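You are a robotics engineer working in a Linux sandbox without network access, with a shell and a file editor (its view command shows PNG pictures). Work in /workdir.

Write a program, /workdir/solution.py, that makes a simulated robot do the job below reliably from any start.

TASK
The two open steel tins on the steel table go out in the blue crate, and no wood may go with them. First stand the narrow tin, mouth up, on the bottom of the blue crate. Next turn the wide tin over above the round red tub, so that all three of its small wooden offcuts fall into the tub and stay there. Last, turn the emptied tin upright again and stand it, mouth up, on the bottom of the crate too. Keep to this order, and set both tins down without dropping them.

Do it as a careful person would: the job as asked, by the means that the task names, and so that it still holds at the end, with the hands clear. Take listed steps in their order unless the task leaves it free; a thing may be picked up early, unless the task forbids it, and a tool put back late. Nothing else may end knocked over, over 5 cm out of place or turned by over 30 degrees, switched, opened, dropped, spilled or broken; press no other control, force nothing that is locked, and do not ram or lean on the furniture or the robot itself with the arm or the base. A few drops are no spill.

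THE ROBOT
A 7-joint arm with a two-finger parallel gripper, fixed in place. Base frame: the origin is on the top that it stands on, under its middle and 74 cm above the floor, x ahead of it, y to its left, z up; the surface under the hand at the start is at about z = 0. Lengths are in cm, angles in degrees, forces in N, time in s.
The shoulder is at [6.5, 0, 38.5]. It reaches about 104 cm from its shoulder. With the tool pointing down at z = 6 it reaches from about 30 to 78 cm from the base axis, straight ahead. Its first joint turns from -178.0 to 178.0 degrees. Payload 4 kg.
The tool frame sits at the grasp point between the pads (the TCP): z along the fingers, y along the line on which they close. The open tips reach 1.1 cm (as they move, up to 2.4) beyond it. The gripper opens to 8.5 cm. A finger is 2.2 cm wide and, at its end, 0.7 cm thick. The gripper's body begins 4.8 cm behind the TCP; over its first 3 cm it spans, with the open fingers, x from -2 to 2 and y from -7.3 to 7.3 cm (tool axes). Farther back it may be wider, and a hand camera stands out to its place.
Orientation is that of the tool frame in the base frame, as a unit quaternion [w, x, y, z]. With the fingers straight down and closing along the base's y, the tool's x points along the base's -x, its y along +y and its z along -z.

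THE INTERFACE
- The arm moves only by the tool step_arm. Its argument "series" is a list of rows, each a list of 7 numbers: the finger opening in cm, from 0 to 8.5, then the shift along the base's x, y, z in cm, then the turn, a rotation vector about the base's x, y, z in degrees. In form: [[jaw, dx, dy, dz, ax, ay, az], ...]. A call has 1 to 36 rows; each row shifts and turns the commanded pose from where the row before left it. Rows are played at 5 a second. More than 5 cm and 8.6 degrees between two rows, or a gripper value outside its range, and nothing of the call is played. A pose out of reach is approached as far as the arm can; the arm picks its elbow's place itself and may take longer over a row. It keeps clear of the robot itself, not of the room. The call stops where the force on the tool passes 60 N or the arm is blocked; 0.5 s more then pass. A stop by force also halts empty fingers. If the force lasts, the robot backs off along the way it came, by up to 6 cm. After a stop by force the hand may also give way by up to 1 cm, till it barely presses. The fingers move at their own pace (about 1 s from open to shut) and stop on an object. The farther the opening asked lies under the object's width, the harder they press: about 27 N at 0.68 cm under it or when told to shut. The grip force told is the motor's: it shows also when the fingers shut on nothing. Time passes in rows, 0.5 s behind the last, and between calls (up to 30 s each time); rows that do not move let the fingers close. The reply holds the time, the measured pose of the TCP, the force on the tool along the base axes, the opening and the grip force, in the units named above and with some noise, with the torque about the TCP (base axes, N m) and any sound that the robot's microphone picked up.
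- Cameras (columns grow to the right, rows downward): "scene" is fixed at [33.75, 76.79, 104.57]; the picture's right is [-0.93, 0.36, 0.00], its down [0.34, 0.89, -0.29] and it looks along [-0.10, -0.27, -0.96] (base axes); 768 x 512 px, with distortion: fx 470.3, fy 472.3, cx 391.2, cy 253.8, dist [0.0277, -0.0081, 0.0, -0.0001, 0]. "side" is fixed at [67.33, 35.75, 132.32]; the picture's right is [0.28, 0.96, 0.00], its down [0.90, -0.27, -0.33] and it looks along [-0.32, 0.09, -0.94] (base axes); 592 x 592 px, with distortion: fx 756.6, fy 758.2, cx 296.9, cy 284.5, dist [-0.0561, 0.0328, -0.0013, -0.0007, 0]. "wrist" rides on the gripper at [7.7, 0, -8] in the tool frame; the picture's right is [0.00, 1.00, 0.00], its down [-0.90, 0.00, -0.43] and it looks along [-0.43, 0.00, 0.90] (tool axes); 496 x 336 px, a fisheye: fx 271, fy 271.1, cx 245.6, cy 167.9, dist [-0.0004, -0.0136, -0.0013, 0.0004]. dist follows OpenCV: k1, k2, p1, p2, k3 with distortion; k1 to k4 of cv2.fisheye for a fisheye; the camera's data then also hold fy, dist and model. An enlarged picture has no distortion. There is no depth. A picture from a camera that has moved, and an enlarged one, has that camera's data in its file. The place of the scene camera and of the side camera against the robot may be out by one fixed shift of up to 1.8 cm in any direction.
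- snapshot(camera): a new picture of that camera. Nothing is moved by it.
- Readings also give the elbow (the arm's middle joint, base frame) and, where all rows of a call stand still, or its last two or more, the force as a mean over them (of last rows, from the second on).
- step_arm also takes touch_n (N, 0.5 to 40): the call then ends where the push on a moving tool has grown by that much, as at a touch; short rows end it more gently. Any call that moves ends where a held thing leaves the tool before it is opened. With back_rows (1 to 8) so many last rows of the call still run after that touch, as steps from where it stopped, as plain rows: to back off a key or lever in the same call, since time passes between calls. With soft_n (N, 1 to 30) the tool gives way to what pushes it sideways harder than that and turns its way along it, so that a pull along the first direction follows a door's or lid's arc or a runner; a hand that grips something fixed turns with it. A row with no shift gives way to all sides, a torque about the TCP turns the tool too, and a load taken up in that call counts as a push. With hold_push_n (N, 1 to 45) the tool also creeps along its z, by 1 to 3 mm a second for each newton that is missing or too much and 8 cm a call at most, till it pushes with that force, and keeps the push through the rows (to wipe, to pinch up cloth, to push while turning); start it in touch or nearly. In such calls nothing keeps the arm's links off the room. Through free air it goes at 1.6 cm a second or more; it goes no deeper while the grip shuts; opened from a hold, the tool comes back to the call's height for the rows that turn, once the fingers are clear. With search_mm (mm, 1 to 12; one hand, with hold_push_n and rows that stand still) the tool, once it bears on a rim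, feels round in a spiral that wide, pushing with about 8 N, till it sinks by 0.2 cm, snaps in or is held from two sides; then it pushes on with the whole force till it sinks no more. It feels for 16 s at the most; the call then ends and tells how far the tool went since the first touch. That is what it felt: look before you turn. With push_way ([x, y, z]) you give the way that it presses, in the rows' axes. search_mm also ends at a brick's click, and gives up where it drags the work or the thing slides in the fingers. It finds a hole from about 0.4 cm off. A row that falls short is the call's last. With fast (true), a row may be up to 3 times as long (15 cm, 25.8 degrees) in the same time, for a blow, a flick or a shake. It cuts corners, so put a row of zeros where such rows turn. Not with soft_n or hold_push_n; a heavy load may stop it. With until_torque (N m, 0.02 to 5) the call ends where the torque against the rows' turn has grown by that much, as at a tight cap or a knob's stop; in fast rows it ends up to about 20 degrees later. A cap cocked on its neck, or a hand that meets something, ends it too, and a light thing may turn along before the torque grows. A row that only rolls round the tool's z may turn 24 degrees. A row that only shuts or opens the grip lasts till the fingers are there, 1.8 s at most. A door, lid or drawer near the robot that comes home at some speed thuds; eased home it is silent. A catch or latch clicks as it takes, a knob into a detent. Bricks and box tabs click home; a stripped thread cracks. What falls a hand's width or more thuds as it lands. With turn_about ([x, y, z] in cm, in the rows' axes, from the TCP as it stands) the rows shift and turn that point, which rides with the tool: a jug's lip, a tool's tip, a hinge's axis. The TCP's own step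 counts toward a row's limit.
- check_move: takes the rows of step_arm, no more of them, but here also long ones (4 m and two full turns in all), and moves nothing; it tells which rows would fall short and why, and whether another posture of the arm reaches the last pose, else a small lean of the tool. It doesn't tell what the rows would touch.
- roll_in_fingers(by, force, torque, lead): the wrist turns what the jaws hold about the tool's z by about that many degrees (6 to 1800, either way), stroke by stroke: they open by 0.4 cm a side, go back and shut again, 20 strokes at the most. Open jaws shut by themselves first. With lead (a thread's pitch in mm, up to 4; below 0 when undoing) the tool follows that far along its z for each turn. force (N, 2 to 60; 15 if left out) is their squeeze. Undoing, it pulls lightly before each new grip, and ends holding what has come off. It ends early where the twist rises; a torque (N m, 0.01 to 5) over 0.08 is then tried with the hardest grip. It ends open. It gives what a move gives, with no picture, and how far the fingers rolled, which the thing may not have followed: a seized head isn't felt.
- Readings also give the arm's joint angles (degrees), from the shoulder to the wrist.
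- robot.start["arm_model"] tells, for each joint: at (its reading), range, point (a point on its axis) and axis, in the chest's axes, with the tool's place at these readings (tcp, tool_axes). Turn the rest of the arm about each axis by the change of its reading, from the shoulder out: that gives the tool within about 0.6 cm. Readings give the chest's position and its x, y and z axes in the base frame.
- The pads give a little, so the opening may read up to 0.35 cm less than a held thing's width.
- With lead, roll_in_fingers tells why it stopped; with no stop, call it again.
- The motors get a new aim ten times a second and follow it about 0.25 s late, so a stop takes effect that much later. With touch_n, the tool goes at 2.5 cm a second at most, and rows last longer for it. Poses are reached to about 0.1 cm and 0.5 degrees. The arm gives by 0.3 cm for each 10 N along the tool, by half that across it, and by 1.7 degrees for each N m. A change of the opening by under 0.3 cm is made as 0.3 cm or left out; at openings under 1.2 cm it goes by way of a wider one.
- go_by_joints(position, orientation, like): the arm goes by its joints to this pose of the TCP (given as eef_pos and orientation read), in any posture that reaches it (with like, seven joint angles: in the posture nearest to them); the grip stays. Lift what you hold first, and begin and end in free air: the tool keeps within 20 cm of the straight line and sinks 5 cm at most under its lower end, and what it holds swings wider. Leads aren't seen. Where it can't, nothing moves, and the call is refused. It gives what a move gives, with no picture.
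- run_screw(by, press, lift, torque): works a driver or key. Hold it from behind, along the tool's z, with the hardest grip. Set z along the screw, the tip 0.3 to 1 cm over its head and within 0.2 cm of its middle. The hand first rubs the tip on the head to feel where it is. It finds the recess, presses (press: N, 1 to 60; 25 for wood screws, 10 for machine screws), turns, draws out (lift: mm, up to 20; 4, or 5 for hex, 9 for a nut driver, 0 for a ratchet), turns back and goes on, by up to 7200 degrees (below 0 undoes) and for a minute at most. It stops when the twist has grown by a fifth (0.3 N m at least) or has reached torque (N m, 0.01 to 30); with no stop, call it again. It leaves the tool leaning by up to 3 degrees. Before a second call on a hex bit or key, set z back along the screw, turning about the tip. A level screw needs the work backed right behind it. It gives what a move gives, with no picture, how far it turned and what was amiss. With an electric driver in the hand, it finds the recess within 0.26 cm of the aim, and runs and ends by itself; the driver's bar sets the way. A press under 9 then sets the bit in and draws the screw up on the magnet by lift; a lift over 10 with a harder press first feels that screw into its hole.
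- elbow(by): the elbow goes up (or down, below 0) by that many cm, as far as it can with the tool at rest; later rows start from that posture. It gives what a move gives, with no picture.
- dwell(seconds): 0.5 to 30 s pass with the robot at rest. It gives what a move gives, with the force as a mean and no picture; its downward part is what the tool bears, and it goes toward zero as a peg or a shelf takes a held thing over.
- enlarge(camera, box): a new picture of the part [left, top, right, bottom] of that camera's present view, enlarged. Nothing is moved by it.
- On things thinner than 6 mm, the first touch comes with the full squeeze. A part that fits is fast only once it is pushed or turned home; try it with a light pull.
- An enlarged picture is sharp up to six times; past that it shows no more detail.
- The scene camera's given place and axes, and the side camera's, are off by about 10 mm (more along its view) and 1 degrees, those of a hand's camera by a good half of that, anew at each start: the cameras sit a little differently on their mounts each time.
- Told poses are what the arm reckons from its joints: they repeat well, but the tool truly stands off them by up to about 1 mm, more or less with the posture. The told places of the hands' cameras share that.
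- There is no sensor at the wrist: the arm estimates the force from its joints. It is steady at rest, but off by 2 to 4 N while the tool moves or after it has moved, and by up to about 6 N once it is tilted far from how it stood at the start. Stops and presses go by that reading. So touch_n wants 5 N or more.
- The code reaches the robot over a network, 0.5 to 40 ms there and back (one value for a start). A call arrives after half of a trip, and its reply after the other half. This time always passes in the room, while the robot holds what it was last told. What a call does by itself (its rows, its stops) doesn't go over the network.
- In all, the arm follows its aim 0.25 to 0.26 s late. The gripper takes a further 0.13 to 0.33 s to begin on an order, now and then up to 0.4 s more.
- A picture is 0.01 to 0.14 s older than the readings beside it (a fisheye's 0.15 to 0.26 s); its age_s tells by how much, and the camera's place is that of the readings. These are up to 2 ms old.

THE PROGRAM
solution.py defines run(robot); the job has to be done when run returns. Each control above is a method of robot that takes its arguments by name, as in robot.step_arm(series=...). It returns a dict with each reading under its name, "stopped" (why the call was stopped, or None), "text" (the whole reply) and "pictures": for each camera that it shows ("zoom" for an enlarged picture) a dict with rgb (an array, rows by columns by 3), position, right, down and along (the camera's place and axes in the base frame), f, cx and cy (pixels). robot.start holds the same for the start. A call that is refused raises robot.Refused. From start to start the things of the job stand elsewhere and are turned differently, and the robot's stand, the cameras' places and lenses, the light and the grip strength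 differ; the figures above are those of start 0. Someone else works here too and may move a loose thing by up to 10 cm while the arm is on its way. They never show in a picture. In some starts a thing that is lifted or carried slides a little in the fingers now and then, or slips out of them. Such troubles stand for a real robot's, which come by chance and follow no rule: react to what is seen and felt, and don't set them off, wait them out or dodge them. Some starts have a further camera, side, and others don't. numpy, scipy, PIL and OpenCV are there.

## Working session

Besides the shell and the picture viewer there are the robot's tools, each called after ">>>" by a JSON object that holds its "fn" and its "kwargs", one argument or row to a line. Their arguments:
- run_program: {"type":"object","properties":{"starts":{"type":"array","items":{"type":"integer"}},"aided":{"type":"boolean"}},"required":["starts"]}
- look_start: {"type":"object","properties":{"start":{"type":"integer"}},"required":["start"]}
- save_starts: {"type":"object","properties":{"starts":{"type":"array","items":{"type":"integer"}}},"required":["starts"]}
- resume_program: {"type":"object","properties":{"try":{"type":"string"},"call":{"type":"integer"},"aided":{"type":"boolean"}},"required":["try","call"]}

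Start 0 reads:
time_s: 0.0
eef_pos: [8.35, 45.2, 40.09]
orientation: [0.0, 0.0, 1.0, -0.001]
ft_force: [0.0, 0.0, 0.0]
ft_torque: [0.0, 0.0, 0.0]
opening: 8.52
grasp_force: 0.1
joint angles: [84.8, 20.4, -3.0, 82.3, 1.1, 77.4, 92.1]
elbow: [7.91, 14.51, 77.88]
chest position: [-0.0, -0.02, 38.5]
chest axes: [[1.0, -0.0002, 0.0], [0.0002, 1.0, 0.0], [0.0, 0.0, 1.0]]
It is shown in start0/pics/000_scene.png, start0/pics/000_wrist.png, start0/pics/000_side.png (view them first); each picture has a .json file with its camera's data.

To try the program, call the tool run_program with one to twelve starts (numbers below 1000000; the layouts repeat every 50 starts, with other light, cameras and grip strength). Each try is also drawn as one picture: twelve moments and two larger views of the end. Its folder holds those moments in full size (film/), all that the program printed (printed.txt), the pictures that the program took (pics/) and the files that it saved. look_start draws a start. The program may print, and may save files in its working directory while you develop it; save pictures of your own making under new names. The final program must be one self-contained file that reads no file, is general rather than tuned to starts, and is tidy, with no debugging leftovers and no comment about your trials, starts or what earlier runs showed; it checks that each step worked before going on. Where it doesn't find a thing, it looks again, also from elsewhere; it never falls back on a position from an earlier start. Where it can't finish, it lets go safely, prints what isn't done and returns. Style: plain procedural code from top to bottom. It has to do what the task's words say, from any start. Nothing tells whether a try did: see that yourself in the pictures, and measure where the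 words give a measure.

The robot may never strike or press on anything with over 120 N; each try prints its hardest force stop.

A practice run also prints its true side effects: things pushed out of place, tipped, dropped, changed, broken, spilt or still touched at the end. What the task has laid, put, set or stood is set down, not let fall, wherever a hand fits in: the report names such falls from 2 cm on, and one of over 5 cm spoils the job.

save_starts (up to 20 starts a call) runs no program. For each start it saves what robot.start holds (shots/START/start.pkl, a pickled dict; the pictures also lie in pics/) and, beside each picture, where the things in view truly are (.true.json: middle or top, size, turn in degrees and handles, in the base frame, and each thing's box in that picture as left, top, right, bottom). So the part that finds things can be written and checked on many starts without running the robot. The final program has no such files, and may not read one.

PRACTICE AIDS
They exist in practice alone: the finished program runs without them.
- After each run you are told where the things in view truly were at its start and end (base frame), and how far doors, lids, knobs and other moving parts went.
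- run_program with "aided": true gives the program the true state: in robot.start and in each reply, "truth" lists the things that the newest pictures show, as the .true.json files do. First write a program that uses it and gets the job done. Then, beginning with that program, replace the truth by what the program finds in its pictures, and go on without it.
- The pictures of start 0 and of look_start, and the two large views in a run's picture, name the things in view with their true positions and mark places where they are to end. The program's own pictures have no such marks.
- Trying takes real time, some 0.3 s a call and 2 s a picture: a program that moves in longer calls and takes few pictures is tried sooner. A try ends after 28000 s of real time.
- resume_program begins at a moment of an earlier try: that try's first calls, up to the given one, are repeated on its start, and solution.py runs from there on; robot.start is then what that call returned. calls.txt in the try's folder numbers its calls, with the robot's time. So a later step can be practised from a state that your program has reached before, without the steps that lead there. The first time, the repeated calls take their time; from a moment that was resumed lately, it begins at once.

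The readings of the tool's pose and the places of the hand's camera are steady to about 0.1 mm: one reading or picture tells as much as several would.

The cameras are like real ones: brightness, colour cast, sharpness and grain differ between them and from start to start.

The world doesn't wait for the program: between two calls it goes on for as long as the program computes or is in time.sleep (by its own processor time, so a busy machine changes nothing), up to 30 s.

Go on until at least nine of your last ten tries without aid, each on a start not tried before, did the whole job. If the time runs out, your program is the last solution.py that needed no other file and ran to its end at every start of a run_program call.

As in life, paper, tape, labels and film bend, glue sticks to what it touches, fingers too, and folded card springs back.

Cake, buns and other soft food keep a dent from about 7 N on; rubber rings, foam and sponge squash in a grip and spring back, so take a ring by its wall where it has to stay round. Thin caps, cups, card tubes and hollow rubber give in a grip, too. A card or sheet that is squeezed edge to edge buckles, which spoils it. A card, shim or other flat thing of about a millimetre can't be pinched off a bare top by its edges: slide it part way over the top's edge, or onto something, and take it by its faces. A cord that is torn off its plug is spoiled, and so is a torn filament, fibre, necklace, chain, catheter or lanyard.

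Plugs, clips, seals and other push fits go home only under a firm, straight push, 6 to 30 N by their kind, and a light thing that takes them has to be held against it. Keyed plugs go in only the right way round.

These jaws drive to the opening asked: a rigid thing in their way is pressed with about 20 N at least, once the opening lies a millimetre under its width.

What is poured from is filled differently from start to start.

```bash
cd /workdir; ls -laR . | head -50; cat start0/pics/*.json; nproc; free -g; python3 -c "import cv2, scipy, numpy, sys; print(cv2.__version__, scipy.__version__, numpy.__version__, sys.version)"
```

```text
.:
total 16
drwxr-xr-x  4 agent agent 4096 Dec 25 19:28 .
drwxr-xr-x 22 root  root  4096 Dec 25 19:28 ..
drwxr-xr-x  2 agent agent 4096 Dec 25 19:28 pics
drwxr-xr-x  3 agent agent 4096 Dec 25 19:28 start0

./pics:
total 8
drwxr-xr-x 2 agent agent 4096 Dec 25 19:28 .
drwxr-xr-x 4 agent agent 4096 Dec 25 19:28 ..

./start0:
total 12
drwxr-xr-x 3 agent agent 4096 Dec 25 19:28 .
drwxr-xr-x 4 agent agent 4096 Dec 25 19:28 ..
drwxr-xr-x 2 agent agent 4096 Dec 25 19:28 pics

./start0/pics:
total 1336
drwxr-xr-x 2 agent agent   4096 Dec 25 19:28 .
drwxr-xr-x 3 agent agent   4096 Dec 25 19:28 ..
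-rw-r--r-- 1 agent agent    270 Jan  1  1970 000_scene.json
-rw-r--r-- 1 agent agent 600949 Jan  1  1970 000_scene.png
-rw-r--r-- 1 agent agent    273 Jan  1  1970 000_side.json
-rw-r--r-- 1 agent agent 481171 Jan  1  1970 000_side.png
-rw-r--r-- 1 agent agent    269 Jan  1  1970 000_wrist.json
-rw-r--r-- 1 agent agent 260345 Jan  1  1970 000_wrist.png
{"position": [33.75, 76.79, 104.57], "right": [-0.934, 0.3572, 0.0], "down": [0.3417, 0.8936, -0.2911], "along": [-0.104, -0.2719, -0.9567], "f": 470.3, "cx": 391.2, "cy": 253.8, "fy": 472.3, "dist": [0.0277, -0.0081, 0.0, -0.0001, 0], "model": "radial", "age_s": 0.049}{"position": [67.33, 35.75, 132.32], "right": [0.2828, 0.9592, 0.0], "down": [0.9046, -0.2667, -0.3326], "along": [-0.319, 0.094, -0.9431], "f": 756.6, "cx": 296.9, "cy": 284.5, "fy": 758.2, "dist": [-0.0561, 0.0328, -0.0013, -0.0007, 0], "model": "radial", "age_s": 0.047}{"position": [0.61, 45.16, 48.0], "right": [-0.0012, 1.0, -0.0022], "down": [0.9028, 0.002, 0.4302], "along": [0.4302, -0.0015, -0.9028], "f": 271.0, "cx": 245.6, "cy": 167.9, "fy": 271.1, "dist": [-0.0004, -0.0136, -0.0013, 0.0004], "model": "fisheye", "age_s": 0.174}2
               total        used        free      shared  buff/cache   available
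Mem:               3           0           3           0           0           3
Swap:              0           0           0
4.12.0 1.16.1 2.3.5 3.13.15 (main, Aug  5 2026, 12:25:43) [GCC 15.3.0]
```

View /workdir/start0/pics/000_scene.png

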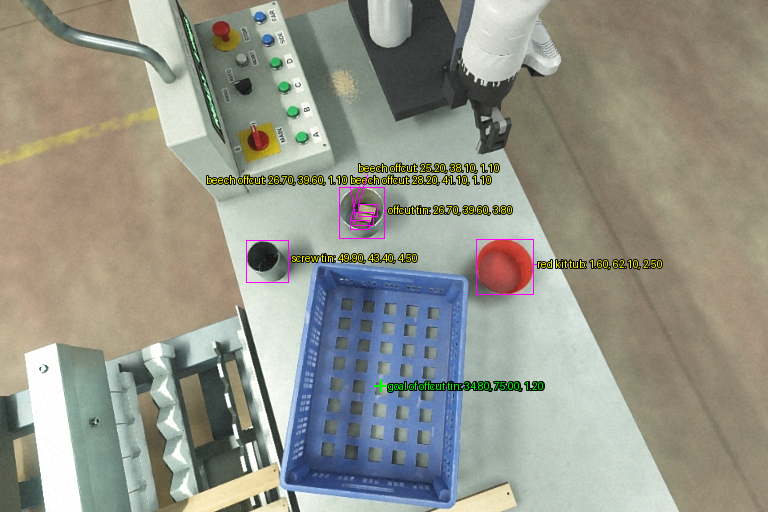

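View /workdir/start0/pics/000_wrist.png

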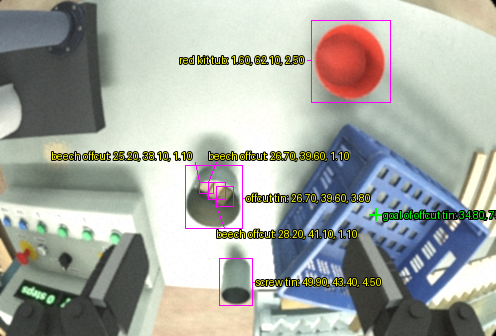

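View /workdir/start0/pics/000_side.png

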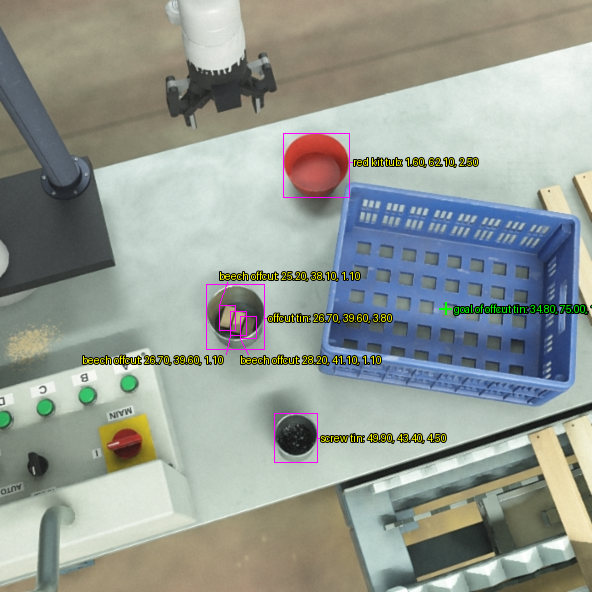

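>>> {"fn": "save_starts", "kwargs": {
  "starts": [0,1,2,3,4,5,6,7,8,9,10,11,12,13,14,15,16,17,18,19]
}}

```text
shots/0: start.pkl, pics/000_scene.true.json, pics/000_wrist.true.json, pics/000_side.true.json
shots/1: start.pkl, pics/000_scene.true.json, pics/000_wrist.true.json, pics/000_side.true.json
shots/2: start.pkl, pics/000_scene.true.json, pics/000_wrist.true.json, pics/000_side.true.json
shots/3: start.pkl, pics/000_scene.true.json, pics/000_wrist.true.json, pics/000_side.true.json
shots/4: start.pkl, pics/000_scene.true.json, pics/000_wrist.true.json, pics/000_side.true.json
shots/5: start.pkl, pics/000_scene.true.json, pics/000_wrist.true.json, pics/000_side.true.json
shots/6: start.pkl, pics/000_scene.true.json, pics/000_wrist.true.json, pics/000_side.true.json
shots/7: start.pkl, pics/000_scene.true.json, pics/000_wrist.true.json, pics/000_side.true.json
shots/8: start.pkl, pics/000_scene.true.json, pics/000_wrist.true.json, pics/000_side.true.json
shots/9: start.pkl, pics/000_scene.true.json, pics/000_wrist.true.json, pics/000_side.true.json
shots/10: start.pkl, pics/000_scene.true.json, pics/000_wrist.true.json, pics/000_side.true.json
shots/11: start.pkl, pics/000_scene.true.json, pics/000_wrist.true.json, pics/000_side.true.json
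shots/12: start.pkl, pics/000_scene.true.json, pics/000_wrist.true.json, pics/000_side.true.json
shots/13: start.pkl, pics/000_scene.true.json, pics/000_wrist.true.json, pics/000_side.true.json
shots/14: start.pkl, pics/000_scene.true.json, pics/000_wrist.true.json, pics/000_side.true.json
shots/15: start.pkl, pics/000_scene.true.json, pics/000_wrist.true.json, pics/000_side.true.json
shots/16: start.pkl, pics/000_scene.true.json, pics/000_wrist.true.json, pics/000_side.true.json
shots/17: start.pkl, pics/000_scene.true.json, pics/000_wrist.true.json, pics/000_side.true.json
shots/18: start.pkl, pics/000_scene.true.json, pics/000_wrist.true.json, pics/000_side.true.json
shots/19: start.pkl, pics/000_scene.true.json, pics/000_wrist.true.json, pics/000_side.true.json
```

```bash
cd /workdir; ls -R shots/0; cat shots/0/pics/000_scene.true.json; echo; python3 -c "
import pickle
s=pickle.load(open('shots/0/start.pkl','rb'))
for k,v in s.items():
    if k=='pictures':
        for c,p in v.items():
            print(c,{a:(b.shape if a=='rgb' else b) for a,b in p.items()})
    else: print(k,repr(v))
"
```

```text
shots/0:
pics
start.pkl

shots/0/pics:
000_scene.json
000_scene.png
000_scene.true.json
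000_side.json
000_side.png
000_side.true.json
000_wrist.json
000_wrist.png
000_wrist.true.json
{"time_s": 0.0, "things": [{"name": "screw tin", "centre": [49.9, 43.4, 4.5], "size": [7.0, 6.8, 9.0], "yaw": 12.0, "tilt": 0, "foot_top_z": [0.0, 9.0], "box": [246, 240, 288, 282]}, {"name": "good crate", "top": [34.8, 75.0, 1.2], "size": [36.2, 26.2], "yaw": -116.0}, {"name": "offcut tin", "centre": [26.7, 39.6, 3.8], "size": [10.0, 9.8, 7.5], "yaw": 148.0, "tilt": 0, "foot_top_z": [0.0, 7.5], "box": [339, 187, 384, 238]}, {"name": "red kit tub", "centre": [1.6, 62.1, 2.5], "size": [12.4, 12.1, 5.1], "yaw": -158.0, "tilt": 0, "foot_top_z": [0.0, 5.1], "box": [476, 239, 533, 294]}, {"name": "beech offcut", "centre": [28.2, 41.1, 1.1], "size": [4.0, 1.8, 1.4], "yaw": 148.0, "tilt": 0, "foot_top_z": [0.4, 1.8], "box": [350, 220, 369, 229]}, {"name": "beech offcut", "centre": [26.7, 39.6, 1.1], "size": [4.0, 1.8, 1.4], "yaw": 148.0, "tilt": 0, "foot_top_z": [0.4, 1.8], "box": [354, 212, 373, 225]}, {"name": "beech offcut", "centre": [25.2, 38.1, 1.1], "size": [4.0, 1.8, 1.4], "yaw": 148.0, "tilt": 0, "foot_top_z": [0.4, 1.8], "box": [358, 204, 377, 216]}]}
stopped None
text 'time_s: 0.0\neef_pos: [8.35, 45.2, 40.09]\norientation: [0.0, 0.0, 1.0, -0.001]\nft_force: [0.0, 0.0, 0.0]\nft_torque: [0.0, 0.0, 0.0]\nopening: 8.52\ngrasp_force: 0.1\njoint angles: [84.8, 20.4, -3.0, 82.3, 1.1, 77.4, 92.1]\nelbow: [7.91, 14.51, 77.88]\nchest position: [-0.0, -0.02, 38.5]\nchest axes: [[1.0, -0.0002, 0.0], [0.0002, 1.0, 0.0], [0.0, 0.0, 1.0]]'
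time_s 0.0
eef_pos [8.35, 45.2, 40.09]
orientation [0.0, 0.0, 1.0, -0.001]
ft_force [0.0, 0.0, 0.0]
ft_torque [0.0, 0.0, 0.0]
opening 8.52
grasp_force 0.1
joint angles [84.8, 20.4, -3.0, 82.3, 1.1, 77.4, 92.1]
elbow [7.91, 14.51, 77.88]
chest position [-0.0, -0.02, 38.5]
chest axes [[1.0, -0.0002, 0.0], [0.0002, 1.0, 0.0], [0.0, 0.0, 1.0]]
scene {'position': array([ 33.75,  76.79, 104.57]), 'right': array([-0.934 ,  0.3572,  0.    ]), 'down': array([ 0.3417,  0.8936, -0.2911]), 'along': array([-0.104 , -0.2719, -0.9567]), 'f': 470.3, 'cx': 391.2, 'cy': 253.8, 'fy': 472.3, 'dist': array([ 0.0277, -0.0081,  0.    , -0.0001,  0.    ]), 'model': 'radial', 'age_s': 0.049, 'rgb': (512, 768, 3)}
wrist {'position': array([ 0.61, 45.16, 48.  ]), 'right': array([-0.0012,  1.    , -0.0022]), 'down': array([0.9028, 0.002 , 0.4302]), 'along': array([ 0.4302, -0.0015, -0.9028]), 'f': 271.0, 'cx': 245.6, 'cy': 167.9, 'fy': 271.1, 'dist': array([-0.0004, -0.0136, -0.0013,  0.0004]), 'model': 'fisheye', 'age_s': 0.174, 'rgb': (336, 496, 3)}
side {'position': array([ 67.33,  35.75, 132.32]), 'right': array([0.2828, 0.9592, 0.    ]), 'down': array([ 0.9046, -0.2667, -0.3326]), 'along': array([-0.319 ,  0.094 , -0.9431]), 'f': 756.6, 'cx': 296.9, 'cy': 284.5, 'fy': 758.2, 'dist': array([-0.0561,  0.0328, -0.0013, -0.0007,  0.    ]), 'model': 'radial', 'age_s': 0.047, 'rgb': (592, 592, 3)}
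arm_model {'at': [84.85, 20.43, -2.97, 82.26, 1.1, 77.42, 92.14], 'range': [[-175.0, 175.0], [-126.0, 126.0], [-175.0, 175.0], [2.0, 145.0], [-175.0, 175.0], [-117.0, 117.0], [-175.0, 175.0]], 'point': [[6.0, 0.0, -12.83], [6.54, -0.05, 0.0], [7.83, 7.21, 19.72], [7.85, 14.55, 39.44], [7.97, 34.9, 34.89], [8.34, 45.23, 32.56], [8.33, 45.21, 15.82]], 'axis': [[0.0, 0.0, 1.0], [-0.996, 0.0898, 0.0], [-0.0314, -0.3477, -0.9371], [-0.999, 0.0413, 0.0181], [-0.0363, -0.975, 0.2192], [-0.9993, 0.0371, -0.0006], [-0.0005, 0.0014, 1.0]], 'slides': [False, False, False, False, False, False, False], 'tcp': [8.34, 45.18, 1.61], 'tool_axes': [[-1.0, -0.0002, -0.0005], [-0.0002, 1.0, -0.0014], [0.0005, -0.0014, -1.0]]}
```

>>> {"fn": "save_starts", "kwargs": {
  "starts": [20,21,22,23,24,25,26,27,28,29,30,31,32,33,34,35,36,37,38,39]
}}

```text
shots/20: start.pkl, pics/000_scene.true.json, pics/000_wrist.true.json, pics/000_side.true.json
shots/21: start.pkl, pics/000_scene.true.json, pics/000_wrist.true.json, pics/000_side.true.json
shots/22: start.pkl, pics/000_scene.true.json, pics/000_wrist.true.json, pics/000_side.true.json
shots/23: start.pkl, pics/000_scene.true.json, pics/000_wrist.true.json, pics/000_side.true.json
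shots/24: start.pkl, pics/000_scene.true.json, pics/000_wrist.true.json, pics/000_side.true.json
shots/25: start.pkl, pics/000_scene.true.json, pics/000_wrist.true.json, pics/000_side.true.json
shots/26: start.pkl, pics/000_scene.true.json, pics/000_wrist.true.json, pics/000_side.true.json
shots/27: start.pkl, pics/000_scene.true.json, pics/000_wrist.true.json, pics/000_side.true.json
shots/28: start.pkl, pics/000_scene.true.json, pics/000_wrist.true.json, pics/000_side.true.json
shots/29: start.pkl, pics/000_scene.true.json, pics/000_wrist.true.json, pics/000_side.true.json
shots/30: start.pkl, pics/000_scene.true.json, pics/000_wrist.true.json, pics/000_side.true.json
shots/31: start.pkl, pics/000_scene.true.json, pics/000_wrist.true.json, pics/000_side.true.json
shots/32: start.pkl, pics/000_scene.true.json, pics/000_wrist.true.json, pics/000_side.true.json
shots/33: start.pkl, pics/000_scene.true.json, pics/000_wrist.true.json, pics/000_side.true.json
shots/34: start.pkl, pics/000_scene.true.json, pics/000_wrist.true.json, pics/000_side.true.json
shots/35: start.pkl, pics/000_scene.true.json, pics/000_wrist.true.json, pics/000_side.true.json
shots/36: start.pkl, pics/000_scene.true.json, pics/000_wrist.true.json, pics/000_side.true.json
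shots/37: start.pkl, pics/000_scene.true.json, pics/000_wrist.true.json, pics/000_side.true.json
shots/38: start.pkl, pics/000_scene.true.json, pics/000_wrist.true.json, pics/000_side.true.json
shots/39: start.pkl, pics/000_scene.true.json, pics/000_wrist.true.json, pics/000_side.true.json
```

```bash
cd /workdir; cat > summ.py <<'E'
import pickle,json,glob,os,numpy as np
for i in sorted(int(os.path.basename(d)) for d in glob.glob('shots/*')):
    s=pickle.load(open(f'shots/{i}/start.pkl','rb'))
    T={}
    for f in glob.glob(f'shots/{i}/pics/*.true.json'):
        for t in json.load(open(f))['things']:
            T.setdefault(t['name'],t)
    print(i,list(s['pictures']),s['eef_pos'],s['orientation'],np.round(s['pictures']['scene']['position']),s['pictures']['scene']['rgb'].shape)
    for n,t in T.items():
        print('    ',n,t.get('centre',t.get('top')),t['size'],t['yaw'])
E
python3 summ.py
```

```text
0 ['scene', 'wrist', 'side'] [8.35, 45.2, 40.09] [0.0, 0.0, 1.0, -0.001] [ 34.  77. 105.] (512, 768, 3)
     screw tin [49.9, 43.4, 4.5] [7.0, 6.8, 9.0] 12.0
     good crate [34.8, 75.0, 1.2] [36.2, 26.2] -116.0
     offcut tin [26.7, 39.6, 3.8] [10.0, 9.8, 7.5] 148.0
     red kit tub [1.6, 62.1, 2.5] [12.4, 12.1, 5.1] -158.0
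     beech offcut [28.2, 41.1, 1.1] [4.0, 1.8, 1.4] 148.0
1 ['scene', 'wrist', 'side'] [48.86, 18.49, 43.48] [0.0, -0.001, 1.0, 0.001] [ 62.   4. 106.] (512, 768, 3)
     screw tin [87.2, 29.2, 4.5] [7.0, 6.8, 9.0] -66.0
     good crate [41.8, 28.3, 1.2] [36.2, 26.2] -177.0
     offcut tin [70.4, 25.8, 3.8] [10.0, 9.8, 7.5] 81.0
     red kit tub [68.5, -6.0, 2.5] [12.4, 12.1, 5.1] -176.0
     beech offcut [72.4, 25.0, 1.1] [4.0, 1.8, 1.4] 81.0
     blue crate [41.8, 28.3, 8.5] [40.0, 30.0, 17.0] -177.0
2 ['scene', 'wrist', 'side'] [13.75, 43.9, 43.95] [0.0, 0.0, 1.0, 0.001] [ 53.  29. 113.] (512, 768, 3)
     screw tin [71.5, 54.4, 4.5] [7.0, 6.8, 9.0] 12.0
     good crate [34.0, 42.0, 1.2] [36.2, 26.2] 0.0
     offcut tin [57.8, 15.7, 3.8] [10.0, 9.8, 7.5] -125.0
     red kit tub [45.6, -4.5, 2.5] [12.4, 12.1, 5.1] -139.0
     beech offcut [56.4, 17.3, 1.1] [4.0, 1.8, 1.4] -125.0
     blue crate [34.0, 42.0, 8.5] [40.0, 30.0, 17.0] 0.0
3 ['scene', 'wrist', 'side'] [46.65, 9.73, 34.78] [0.0, 0.0, 1.0, 0.0] [ 55.  19. 101.] (512, 768, 3)
     screw tin [65.4, 40.8, 4.5] [7.0, 6.8, 9.0] 145.0
     good crate [39.0, 42.0, 1.2] [36.2, 26.2] 0.0
     offcut tin [70.5, 26.3, 3.8] [10.0, 9.8, 7.5] -61.0
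     red kit tub [62.2, -5.8, 2.5] [12.4, 12.1, 5.1] 121.0
     beech offcut [68.4, 25.7, 1.1] [4.0, 1.8, 1.4] -60.0
     blue crate [39.0, 42.0, 8.5] [40.0, 30.0, 17.0] 0.0
4 ['scene', 'wrist', 'side'] [42.5, -17.55, 40.46] [0.0, 0.0, 1.0, 0.0] [82. 42. 99.] (512, 768, 3)
     screw tin [70.1, 38.6, 4.5] [7.0, 6.8, 9.0] 87.0
     good crate [42.2, 41.0, 1.2] [36.2, 26.2] 174.0
     offcut tin [86.0, 17.4, 3.8] [10.0, 9.8, 7.5] -15.0
     red kit tub [60.9, 12.2, 2.5] [12.4, 12.1, 5.1] -142.0
     beech offcut [85.0, 15.5, 1.1] [4.0, 1.8, 1.4] -15.0
5 ['scene', 'wrist', 'side'] [28.94, 35.8, 38.0] [0.001, 0.0, 1.0, 0.0] [79.  6. 96.] (512, 768, 3)
     screw tin [79.1, 41.6, 4.5] [7.0, 6.8, 9.0] 117.0
     good crate [44.0, 42.0, 1.2] [36.2, 26.2] 0.0
     offcut tin [86.2, 27.6, 3.8] [10.0, 9.8, 7.5] -39.0
     red kit tub [38.7, 7.6, 2.5] [12.4, 12.1, 5.1] 156.0
     beech offcut [84.5, 26.3, 1.1] [4.0, 1.8, 1.4] -39.0
     blue crate [44.0, 42.0, 8.5] [40.0, 30.0, 17.0] 0.0
     short beech rail [16.1, 31.8, 0.9] [28.0, 4.2, 1.8] 88.0
6 ['scene', 'wrist', 'side'] [43.3, 20.02, 43.11] [0.0, 0.001, 1.0, 0.0] [73. 28. 99.] (512, 768, 3)
     screw tin [80.1, 28.4, 4.5] [7.0, 6.8, 9.0] -83.0
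     good crate [44.0, 42.0, 1.2] [36.2, 26.2] 0.0
     offcut tin [64.7, 20.0, 3.8] [10.0, 9.8, 7.5] 0.0
     red kit tub [48.0, 7.6, 2.5] [12.4, 12.1, 5.1] -81.0
     beech offcut [64.2, 17.9, 1.1] [4.0, 1.8, 1.4] 0.0
     blue crate [44.0, 42.0, 8.5] [40.0, 30.0, 17.0] 0.0
7 ['scene', 'wrist', 'side'] [46.65, 27.92, 37.77] [0.0, 0.0, 1.0, 0.0] [ 58.  36. 104.] (512, 768, 3)
     screw tin [87.5, 38.6, 4.5] [7.0, 6.8, 9.0] -29.0
     good crate [52.4, 38.3, 1.2] [36.2, 26.2] 169.0
     offcut tin [89.3, 14.6, 3.8] [10.0, 9.8, 7.5] 114.0
     red kit tub [41.0, -2.3, 2.5] [12.4, 12.1, 5.1] 74.0
     beech offcut [91.4, 15.0, 1.1] [4.0, 1.8, 1.4] 114.0
     blue crate [52.4, 38.3, 8.5] [40.0, 30.0, 17.0] 169.0
8 ['scene', 'wrist', 'side'] [43.16, 33.02, 41.68] [0.0, 0.0, 1.0, 0.0] [ 66.   8. 110.] (512, 768, 3)
     screw tin [79.5, 51.3, 4.5] [7.0, 6.8, 9.0] 64.0
     good crate [44.0, 42.0, 1.2] [36.2, 26.2] 0.0
     offcut tin [49.5, 17.7, 3.8] [10.0, 9.8, 7.5] 51.0
     red kit tub [40.9, -6.3, 2.5] [12.4, 12.1, 5.1] -105.0
     beech offcut [50.8, 16.0, 1.1] [4.0, 1.8, 1.4] 51.0
     blue crate [44.0, 42.0, 8.5] [40.0, 30.0, 17.0] 0.0
9 ['scene', 'wrist', 'side'] [41.04, 29.71, 42.6] [0.0, 0.0, 1.0, 0.0] [35. -0. 97.] (512, 768, 3)
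     screw tin [84.4, 38.5, 4.5] [7.0, 6.8, 9.0] 131.0
     good crate [44.0, 42.0, 1.2] [36.2, 26.2] 0.0
     offcut tin [46.8, 18.7, 3.8] [10.0, 9.8, 7.5] 10.0
     red kit tub [52.6, 0.6, 2.5] [12.4, 12.1, 5.1] -93.0
     beech offcut [46.7, 16.5, 1.1] [4.0, 1.8, 1.4] 10.0
     blue crate [44.0, 42.0, 8.5] [40.0, 30.0, 17.0] 0.0
10 ['scene', 'wrist', 'side'] [44.02, -3.61, 38.83] [0.0, 0.0, 1.0, 0.0] [ 71.  26. 100.] (512, 768, 3)
     screw tin [70.2, 46.8, 4.5] [7.0, 6.8, 9.0] 47.0
     good crate [44.0, 42.0, 1.2] [36.2, 26.2] 0.0
     offcut tin [86.6, 23.8, 3.8] [10.0, 9.8, 7.5] -171.0
     red kit tub [44.8, 1.5, 2.5] [12.4, 12.1, 5.1] 117.0
     beech offcut [86.8, 26.0, 1.1] [4.0, 1.8, 1.4] -171.0
11 ['scene', 'wrist', 'side'] [36.12, 29.69, 34.36] [0.0, 0.0, 1.0, 0.0] [ 57.  15. 100.] (512, 768, 3)
     screw tin [65.1, 20.8, 4.5] [7.0, 6.8, 9.0] -131.0
     good crate [44.0, 42.0, 1.2] [36.2, 26.2] 0.0
     offcut tin [86.5, 20.4, 3.8] [10.0, 9.8, 7.5] -112.0
     red kit tub [49.1, 5.9, 2.5] [12.4, 12.1, 5.1] 23.0
     beech offcut [84.7, 21.7, 1.1] [4.0, 1.8, 1.4] -112.0
     blue crate [44.0, 42.0, 8.5] [40.0, 30.0, 17.0] 0.0
     short beech rail [16.1, 31.8, 0.9] [28.0, 4.2, 1.8] 88.0
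12 ['scene', 'wrist', 'side'] [25.43, 38.3, 41.33] [0.0, 0.0, 1.0, 0.0] [ 85.  29. 101.] (512, 768, 3)
     screw tin [74.0, 39.3, 4.5] [7.0, 6.8, 9.0] 125.0
     good crate [40.2, 32.0, 1.2] [36.2, 26.2] 81.0
     offcut tin [89.4, 25.4, 3.8] [10.0, 9.8, 7.5] -147.0
     red kit tub [82.1, 0.6, 2.5] [12.4, 12.1, 5.1] -5.0
     beech offcut [88.7, 27.4, 1.1] [4.0, 1.8, 1.4] -147.0
     blue crate [40.2, 32.0, 8.5] [40.0, 30.0, 17.0] 81.0
     short beech rail [16.1, 31.8, 0.9] [28.0, 4.2, 1.8] 88.0
13 ['scene', 'wrist', 'side'] [44.26, -12.47, 41.33] [0.0, 0.0, 1.0, 0.0] [ 74.  32. 101.] (512, 768, 3)
     screw tin [84.9, 23.3, 4.5] [7.0, 6.8, 9.0] 124.0
     good crate [44.0, 42.0, 1.2] [36.2, 26.2] 0.0
     offcut tin [55.5, 19.3, 3.8] [10.0, 9.8, 7.5] 8.0
     red kit tub [70.5, -2.3, 2.5] [12.4, 12.1, 5.1] -98.0
     beech offcut [55.3, 17.2, 1.1] [4.0, 1.8, 1.4] 8.0
14 ['scene', 'wrist', 'side'] [39.74, 23.12, 43.19] [0.0, -0.001, 1.0, 0.0] [ 56.  12. 111.] (512, 768, 3)
     screw tin [61.7, -6.7, 4.5] [7.0, 6.8, 9.0] -159.0
     good crate [76.1, 31.5, 1.2] [36.2, 26.2] -137.0
     offcut tin [46.2, -1.5, 3.8] [10.0, 9.8, 7.5] 112.0
     red kit tub [49.8, 47.8, 2.5] [12.4, 12.1, 5.1] 144.0
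     beech offcut [48.4, -1.2, 1.1] [4.0, 1.8, 1.4] 112.0
15 ['scene', 'wrist', 'side'] [50.87, 19.08, 44.11] [0.0, 0.0, 1.0, 0.0] [ 76.  24. 108.] (512, 768, 3)
     screw tin [78.8, 51.2, 4.5] [7.0, 6.8, 9.0] -61.0
     good crate [35.9, 27.5, 1.2] [36.2, 26.2] -87.0
     offcut tin [84.7, 16.1, 3.8] [10.0, 9.8, 7.5] 35.0
     red kit tub [45.2, -3.1, 2.5] [12.4, 12.1, 5.1] -94.0
     beech offcut [85.5, 14.1, 1.1] [4.0, 1.8, 1.4] 36.0
     blue crate [35.9, 27.5, 8.5] [40.0, 30.0, 17.0] -87.0
16 ['scene', 'wrist', 'side'] [23.32, 35.09, 34.95] [0.0, 0.0, 1.0, 0.001] [ 31.  13. 102.] (512, 768, 3)
     screw tin [56.0, -6.5, 4.5] [7.0, 6.8, 9.0] 107.0
     good crate [82.4, 26.5, 1.2] [36.2, 26.2] -138.0
     offcut tin [45.7, 17.7, 3.8] [10.0, 9.8, 7.5] 109.0
     red kit tub [54.3, 42.0, 2.5] [12.4, 12.1, 5.1] 176.0
     beech offcut [47.8, 17.9, 1.1] [4.0, 1.8, 1.4] 109.0
17 ['scene', 'wrist', 'side'] [54.33, -1.64, 34.65] [0.0, 0.0, 1.0, 0.0] [ 61.  26. 103.] (512, 768, 3)
     screw tin [64.5, -9.9, 4.5] [7.0, 6.8, 9.0] -114.0
     good crate [83.4, 24.1, 1.2] [36.2, 26.2] -135.0
     offcut tin [45.0, 15.1, 3.8] [10.0, 9.8, 7.5] -162.0
     red kit tub [41.6, 38.7, 2.5] [12.4, 12.1, 5.1] 133.0
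     beech offcut [44.9, 17.2, 1.1] [4.0, 1.8, 1.4] -162.0Traceback (most recent call last):
  File "/workdir/summ.py", line 10, in <module>
    print('    ',n,t.get('centre',t.get('top')),t['size'],t['yaw'])
                                                ~^^^^^^^^
KeyError: 'size'
```

```bash
cd /workdir; cat > summ.py <<'E'
import pickle,json,glob,os,numpy as np
for i in sorted(int(os.path.basename(d)) for d in glob.glob('shots/*')):
    s=pickle.load(open(f'shots/{i}/start.pkl','rb'))
    T={}
    for f in glob.glob(f'shots/{i}/pics/*.true.json'):
        for t in json.load(open(f))['things']:
            T.setdefault(t['name'],t)
    def g(n):
        t=T.get(n)
        if not t: return 'none'
        c=t.get('centre',t.get('top'))
        return '(%5.1f %5.1f r%3.0f)'%(c[0],c[1],np.hypot(c[0],c[1]))
    print('%2d'%i,len(s['pictures']),'N',g('screw tin'),'W',g('offcut tin'),'T',g('red kit tub'),'C',g('good crate'),T['good crate']['yaw'], T['screw tin']['size'],T['offcut tin']['size'],[n for n in T if n not in('screw tin','offcut tin','red kit tub','good crate','blue crate','beech offcut')])
E
python3 summ.py
python3 - <<'E'
import pickle,numpy as np,cv2
for k in range(0,40,12):
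    ims=[]
    for i in range(k,k+12):
        try:
            s=pickle.load(open(f'/workdir/shots/{i}/start.pkl','rb'))
            im=s['pictures']['scene']['rgb'][:,:,::-1].copy()
        except: im=np.zeros((512,768,3),np.uint8)
        im=cv2.resize(im,(600,400),interpolation=cv2.INTER_AREA)
        cv2.putText(im,str(i),(10,30),0,1,(0,255,255),2)
        ims.append(im)
    cv2.imwrite(f'/workdir/pics/m{k}.png',np.vstack([np.hstack(ims[j:j+3]) for j in range(0,12,3)]))
E
```

```text
 0 3 N ( 49.9  43.4 r 66) W ( 26.7  39.6 r 48) T (  1.6  62.1 r 62) C ( 34.8  75.0 r 83) -116.0 [7.0, 6.8, 9.0] [10.0, 9.8, 7.5] []
 1 3 N ( 87.2  29.2 r 92) W ( 70.4  25.8 r 75) T ( 68.5  -6.0 r 69) C ( 41.8  28.3 r 50) -177.0 [7.0, 6.8, 9.0] [10.0, 9.8, 7.5] []
 2 3 N ( 71.5  54.4 r 90) W ( 57.8  15.7 r 60) T ( 45.6  -4.5 r 46) C ( 34.0  42.0 r 54) 0.0 [7.0, 6.8, 9.0] [10.0, 9.8, 7.5] []
 3 3 N ( 65.4  40.8 r 77) W ( 70.5  26.3 r 75) T ( 62.2  -5.8 r 62) C ( 39.0  42.0 r 57) 0.0 [7.0, 6.8, 9.0] [10.0, 9.8, 7.5] []
 4 3 N ( 70.1  38.6 r 80) W ( 86.0  17.4 r 88) T ( 60.9  12.2 r 62) C ( 42.2  41.0 r 59) 174.0 [7.0, 6.8, 9.0] [10.0, 9.8, 7.5] []
 5 3 N ( 79.1  41.6 r 89) W ( 86.2  27.6 r 91) T ( 38.7   7.6 r 39) C ( 44.0  42.0 r 61) 0.0 [7.0, 6.8, 9.0] [10.0, 9.8, 7.5] ['short beech rail']
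 6 3 N ( 80.1  28.4 r 85) W ( 64.7  20.0 r 68) T ( 48.0   7.6 r 49) C ( 44.0  42.0 r 61) 0.0 [7.0, 6.8, 9.0] [10.0, 9.8, 7.5] []
 7 3 N ( 87.5  38.6 r 96) W ( 89.3  14.6 r 90) T ( 41.0  -2.3 r 41) C ( 52.4  38.3 r 65) 169.0 [7.0, 6.8, 9.0] [10.0, 9.8, 7.5] []
 8 3 N ( 79.5  51.3 r 95) W ( 49.5  17.7 r 53) T ( 40.9  -6.3 r 41) C ( 44.0  42.0 r 61) 0.0 [7.0, 6.8, 9.0] [10.0, 9.8, 7.5] []
 9 3 N ( 84.4  38.5 r 93) W ( 46.8  18.7 r 50) T ( 52.6   0.6 r 53) C ( 44.0  42.0 r 61) 0.0 [7.0, 6.8, 9.0] [10.0, 9.8, 7.5] []
10 3 N ( 70.2  46.8 r 84) W ( 86.6  23.8 r 90) T ( 44.8   1.5 r 45) C ( 44.0  42.0 r 61) 0.0 [7.0, 6.8, 9.0] [10.0, 9.8, 7.5] []
11 3 N ( 65.1  20.8 r 68) W ( 86.5  20.4 r 89) T ( 49.1   5.9 r 49) C ( 44.0  42.0 r 61) 0.0 [7.0, 6.8, 9.0] [10.0, 9.8, 7.5] ['short beech rail']
12 3 N ( 74.0  39.3 r 84) W ( 89.4  25.4 r 93) T ( 82.1   0.6 r 82) C ( 40.2  32.0 r 51) 81.0 [7.0, 6.8, 9.0] [10.0, 9.8, 7.5] ['short beech rail']
13 3 N ( 84.9  23.3 r 88) W ( 55.5  19.3 r 59) T ( 70.5  -2.3 r 71) C ( 44.0  42.0 r 61) 0.0 [7.0, 6.8, 9.0] [10.0, 9.8, 7.5] []
14 3 N ( 61.7  -6.7 r 62) W ( 46.2  -1.5 r 46) T ( 49.8  47.8 r 69) C ( 76.1  31.5 r 82) -137.0 [7.0, 6.8, 9.0] [10.0, 9.8, 7.5] []
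15 3 N ( 78.8  51.2 r 94) W ( 84.7  16.1 r 86) T ( 45.2  -3.1 r 45) C ( 35.9  27.5 r 45) -87.0 [7.0, 6.8, 9.0] [10.0, 9.8, 7.5] []
16 3 N ( 56.0  -6.5 r 56) W ( 45.7  17.7 r 49) T ( 54.3  42.0 r 69) C ( 82.4  26.5 r 87) -138.0 [7.0, 6.8, 9.0] [10.0, 9.8, 7.5] []
17 3 N ( 64.5  -9.9 r 65) W ( 45.0  15.1 r 47) T ( 41.6  38.7 r 57) C ( 83.4  24.1 r 87) -135.0 [7.0, 6.8, 9.0] [10.0, 9.8, 7.5] ['lane A step key', 'main switch', 'lane B step key', 'lane C step key', 'mode switch']
18 3 N ( 78.9  37.8 r 87) W ( 78.4  20.5 r 81) T ( 69.0  -4.3 r 69) C ( 46.5  31.8 r 56) 56.0 [7.0, 6.8, 9.0] [10.0, 9.8, 7.5] []
19 3 N ( 67.8  38.6 r 78) W ( 71.7  28.2 r 77) T ( 74.1  -1.9 r 74) C ( 42.0  26.1 r 49) -75.0 [7.0, 6.8, 9.0] [10.0, 9.8, 7.5] []
20 3 N ( 72.0  44.0 r 84) W ( 83.4  26.6 r 88) T ( 61.8  -2.0 r 62) C ( 44.2  32.8 r 55) 65.0 [7.0, 6.8, 9.0] [10.0, 9.8, 7.5] ['short beech rail']
21 3 N ( 69.9  54.6 r 89) W ( 76.1  38.3 r 85) T ( 66.2  -0.4 r 66) C ( 32.5  26.1 r 42) -97.0 [7.0, 6.8, 9.0] [10.0, 9.8, 7.5] []
22 3 N ( 85.3  51.6 r100) W ( 76.3  21.2 r 79) T ( 55.4  -2.9 r 55) C ( 50.1  31.3 r 59) -102.0 [7.0, 6.8, 9.0] [10.0, 9.8, 7.5] ['short beech rail']
23 3 N ( 83.5  40.0 r 93) W ( 85.3  19.5 r 88) T ( 63.2  12.9 r 65) C ( 44.0  42.0 r 61) 0.0 [7.0, 6.8, 9.0] [10.0, 9.8, 7.5] ['short beech rail']
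24 3 N ( 55.1  52.6 r 76) W ( 59.2  21.2 r 63) T ( 45.9  -2.9 r 46) C ( 14.0  42.0 r 44) 0.0 [7.0, 6.8, 9.0] [10.0, 9.8, 7.5] []
25 3 N ( 77.8  33.3 r 85) W ( 83.7  21.5 r 86) T ( 58.9   2.6 r 59) C ( 47.4  31.3 r 57) 90.0 [7.0, 6.8, 9.0] [10.0, 9.8, 7.5] ['short beech rail']
26 3 N ( 84.5  21.3 r 87) W ( 72.2  26.4 r 77) T ( 80.1   5.3 r 80) C ( 46.1  30.0 r 55) 78.0 [7.0, 6.8, 9.0] [10.0, 9.8, 7.5] []
27 3 N ( 73.8  49.8 r 89) W ( 81.0  23.7 r 84) T ( 34.9   0.4 r 35) C ( 40.9  34.2 r 53) 47.0 [7.0, 6.8, 9.0] [10.0, 9.8, 7.5] ['short beech rail']
28 3 N ( 69.2  47.2 r 84) W ( 61.4  14.8 r 63) T ( 39.4   1.7 r 39) C ( 24.7  39.2 r 46) 170.0 [7.0, 6.8, 9.0] [10.0, 9.8, 7.5] []
29 3 N ( 52.1  -5.9 r 52) W ( 47.7  13.2 r 49) T ( 52.8  43.4 r 68) C ( 80.0  22.5 r 83) -143.0 [7.0, 6.8, 9.0] [10.0, 9.8, 7.5] ['main switch', 'lane A step key', 'lane B step key', 'lane C step key', 'mode switch', 'lane D step key', 'reset key', 'side conveyor step key']
30 3 N ( 88.7  27.3 r 93) W ( 74.2  24.5 r 78) T ( 76.9  -5.4 r 77) C ( 44.0  42.0 r 61) 0.0 [7.0, 6.8, 9.0] [10.0, 9.8, 7.5] []
31 3 N ( 70.0  -0.7 r 70) W ( 59.6  38.0 r 71) T ( 29.5  30.5 r 42) C ( 83.4  24.1 r 87) -135.0 [7.0, 6.8, 9.0] [10.0, 9.8, 7.5] ['main switch', 'lane A step key', 'lane B step key', 'lane C step key', 'mode switch']
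32 3 N ( 84.0  39.6 r 93) W ( 80.7  25.6 r 85) T ( 39.9   3.1 r 40) C ( 44.0  42.0 r 61) 0.0 [7.0, 6.8, 9.0] [10.0, 9.8, 7.5] ['short beech rail']
33 3 N ( 83.1  43.2 r 94) W ( 83.4  17.0 r 85) T ( 70.7   2.3 r 71) C ( 35.6  39.2 r 53) 179.0 [7.0, 6.8, 9.0] [10.0, 9.8, 7.5] []
34 3 N ( 72.2  45.3 r 85) W ( 66.8  19.5 r 70) T ( 35.0  -6.5 r 36) C ( 36.7  33.9 r 50) -104.0 [7.0, 6.8, 9.0] [10.0, 9.8, 7.5] ['short beech rail']
35 3 N ( 77.2  29.1 r 83) W ( 85.3  16.6 r 87) T ( 51.7   2.7 r 52) C ( 44.3  34.9 r 56) 85.0 [7.0, 6.8, 9.0] [10.0, 9.8, 7.5] ['short beech rail']
36 3 N ( 80.8  50.0 r 95) W ( 63.3  16.9 r 66) T ( 82.0   3.2 r 82) C ( 39.1  31.0 r 50) 86.0 [7.0, 6.8, 9.0] [10.0, 9.8, 7.5] []
37 3 N ( 72.7  51.2 r 89) W ( 83.9  34.7 r 91) T ( 47.3  -2.9 r 47) C ( 44.7  32.4 r 55) 93.0 [7.0, 6.8, 9.0] [10.0, 9.8, 7.5] ['short beech rail']
38 3 N ( 78.0  -4.1 r 78) W ( 63.5 -23.5 r 68) T ( 30.8 -39.0 r 50) C ( 46.7  12.7 r 48) -45.0 [7.0, 6.8, 9.0] [10.0, 9.8, 7.5] []
39 3 N ( 35.2  32.8 r 48) W ( 39.0  49.4 r 63) T (  2.8  54.0 r 54) C ( 35.2  80.2 r 88) -5.0 [7.0, 6.8, 9.0] [10.0, 9.8, 7.5] ['lane A step key', 'lane B step key', 'main switch']
```

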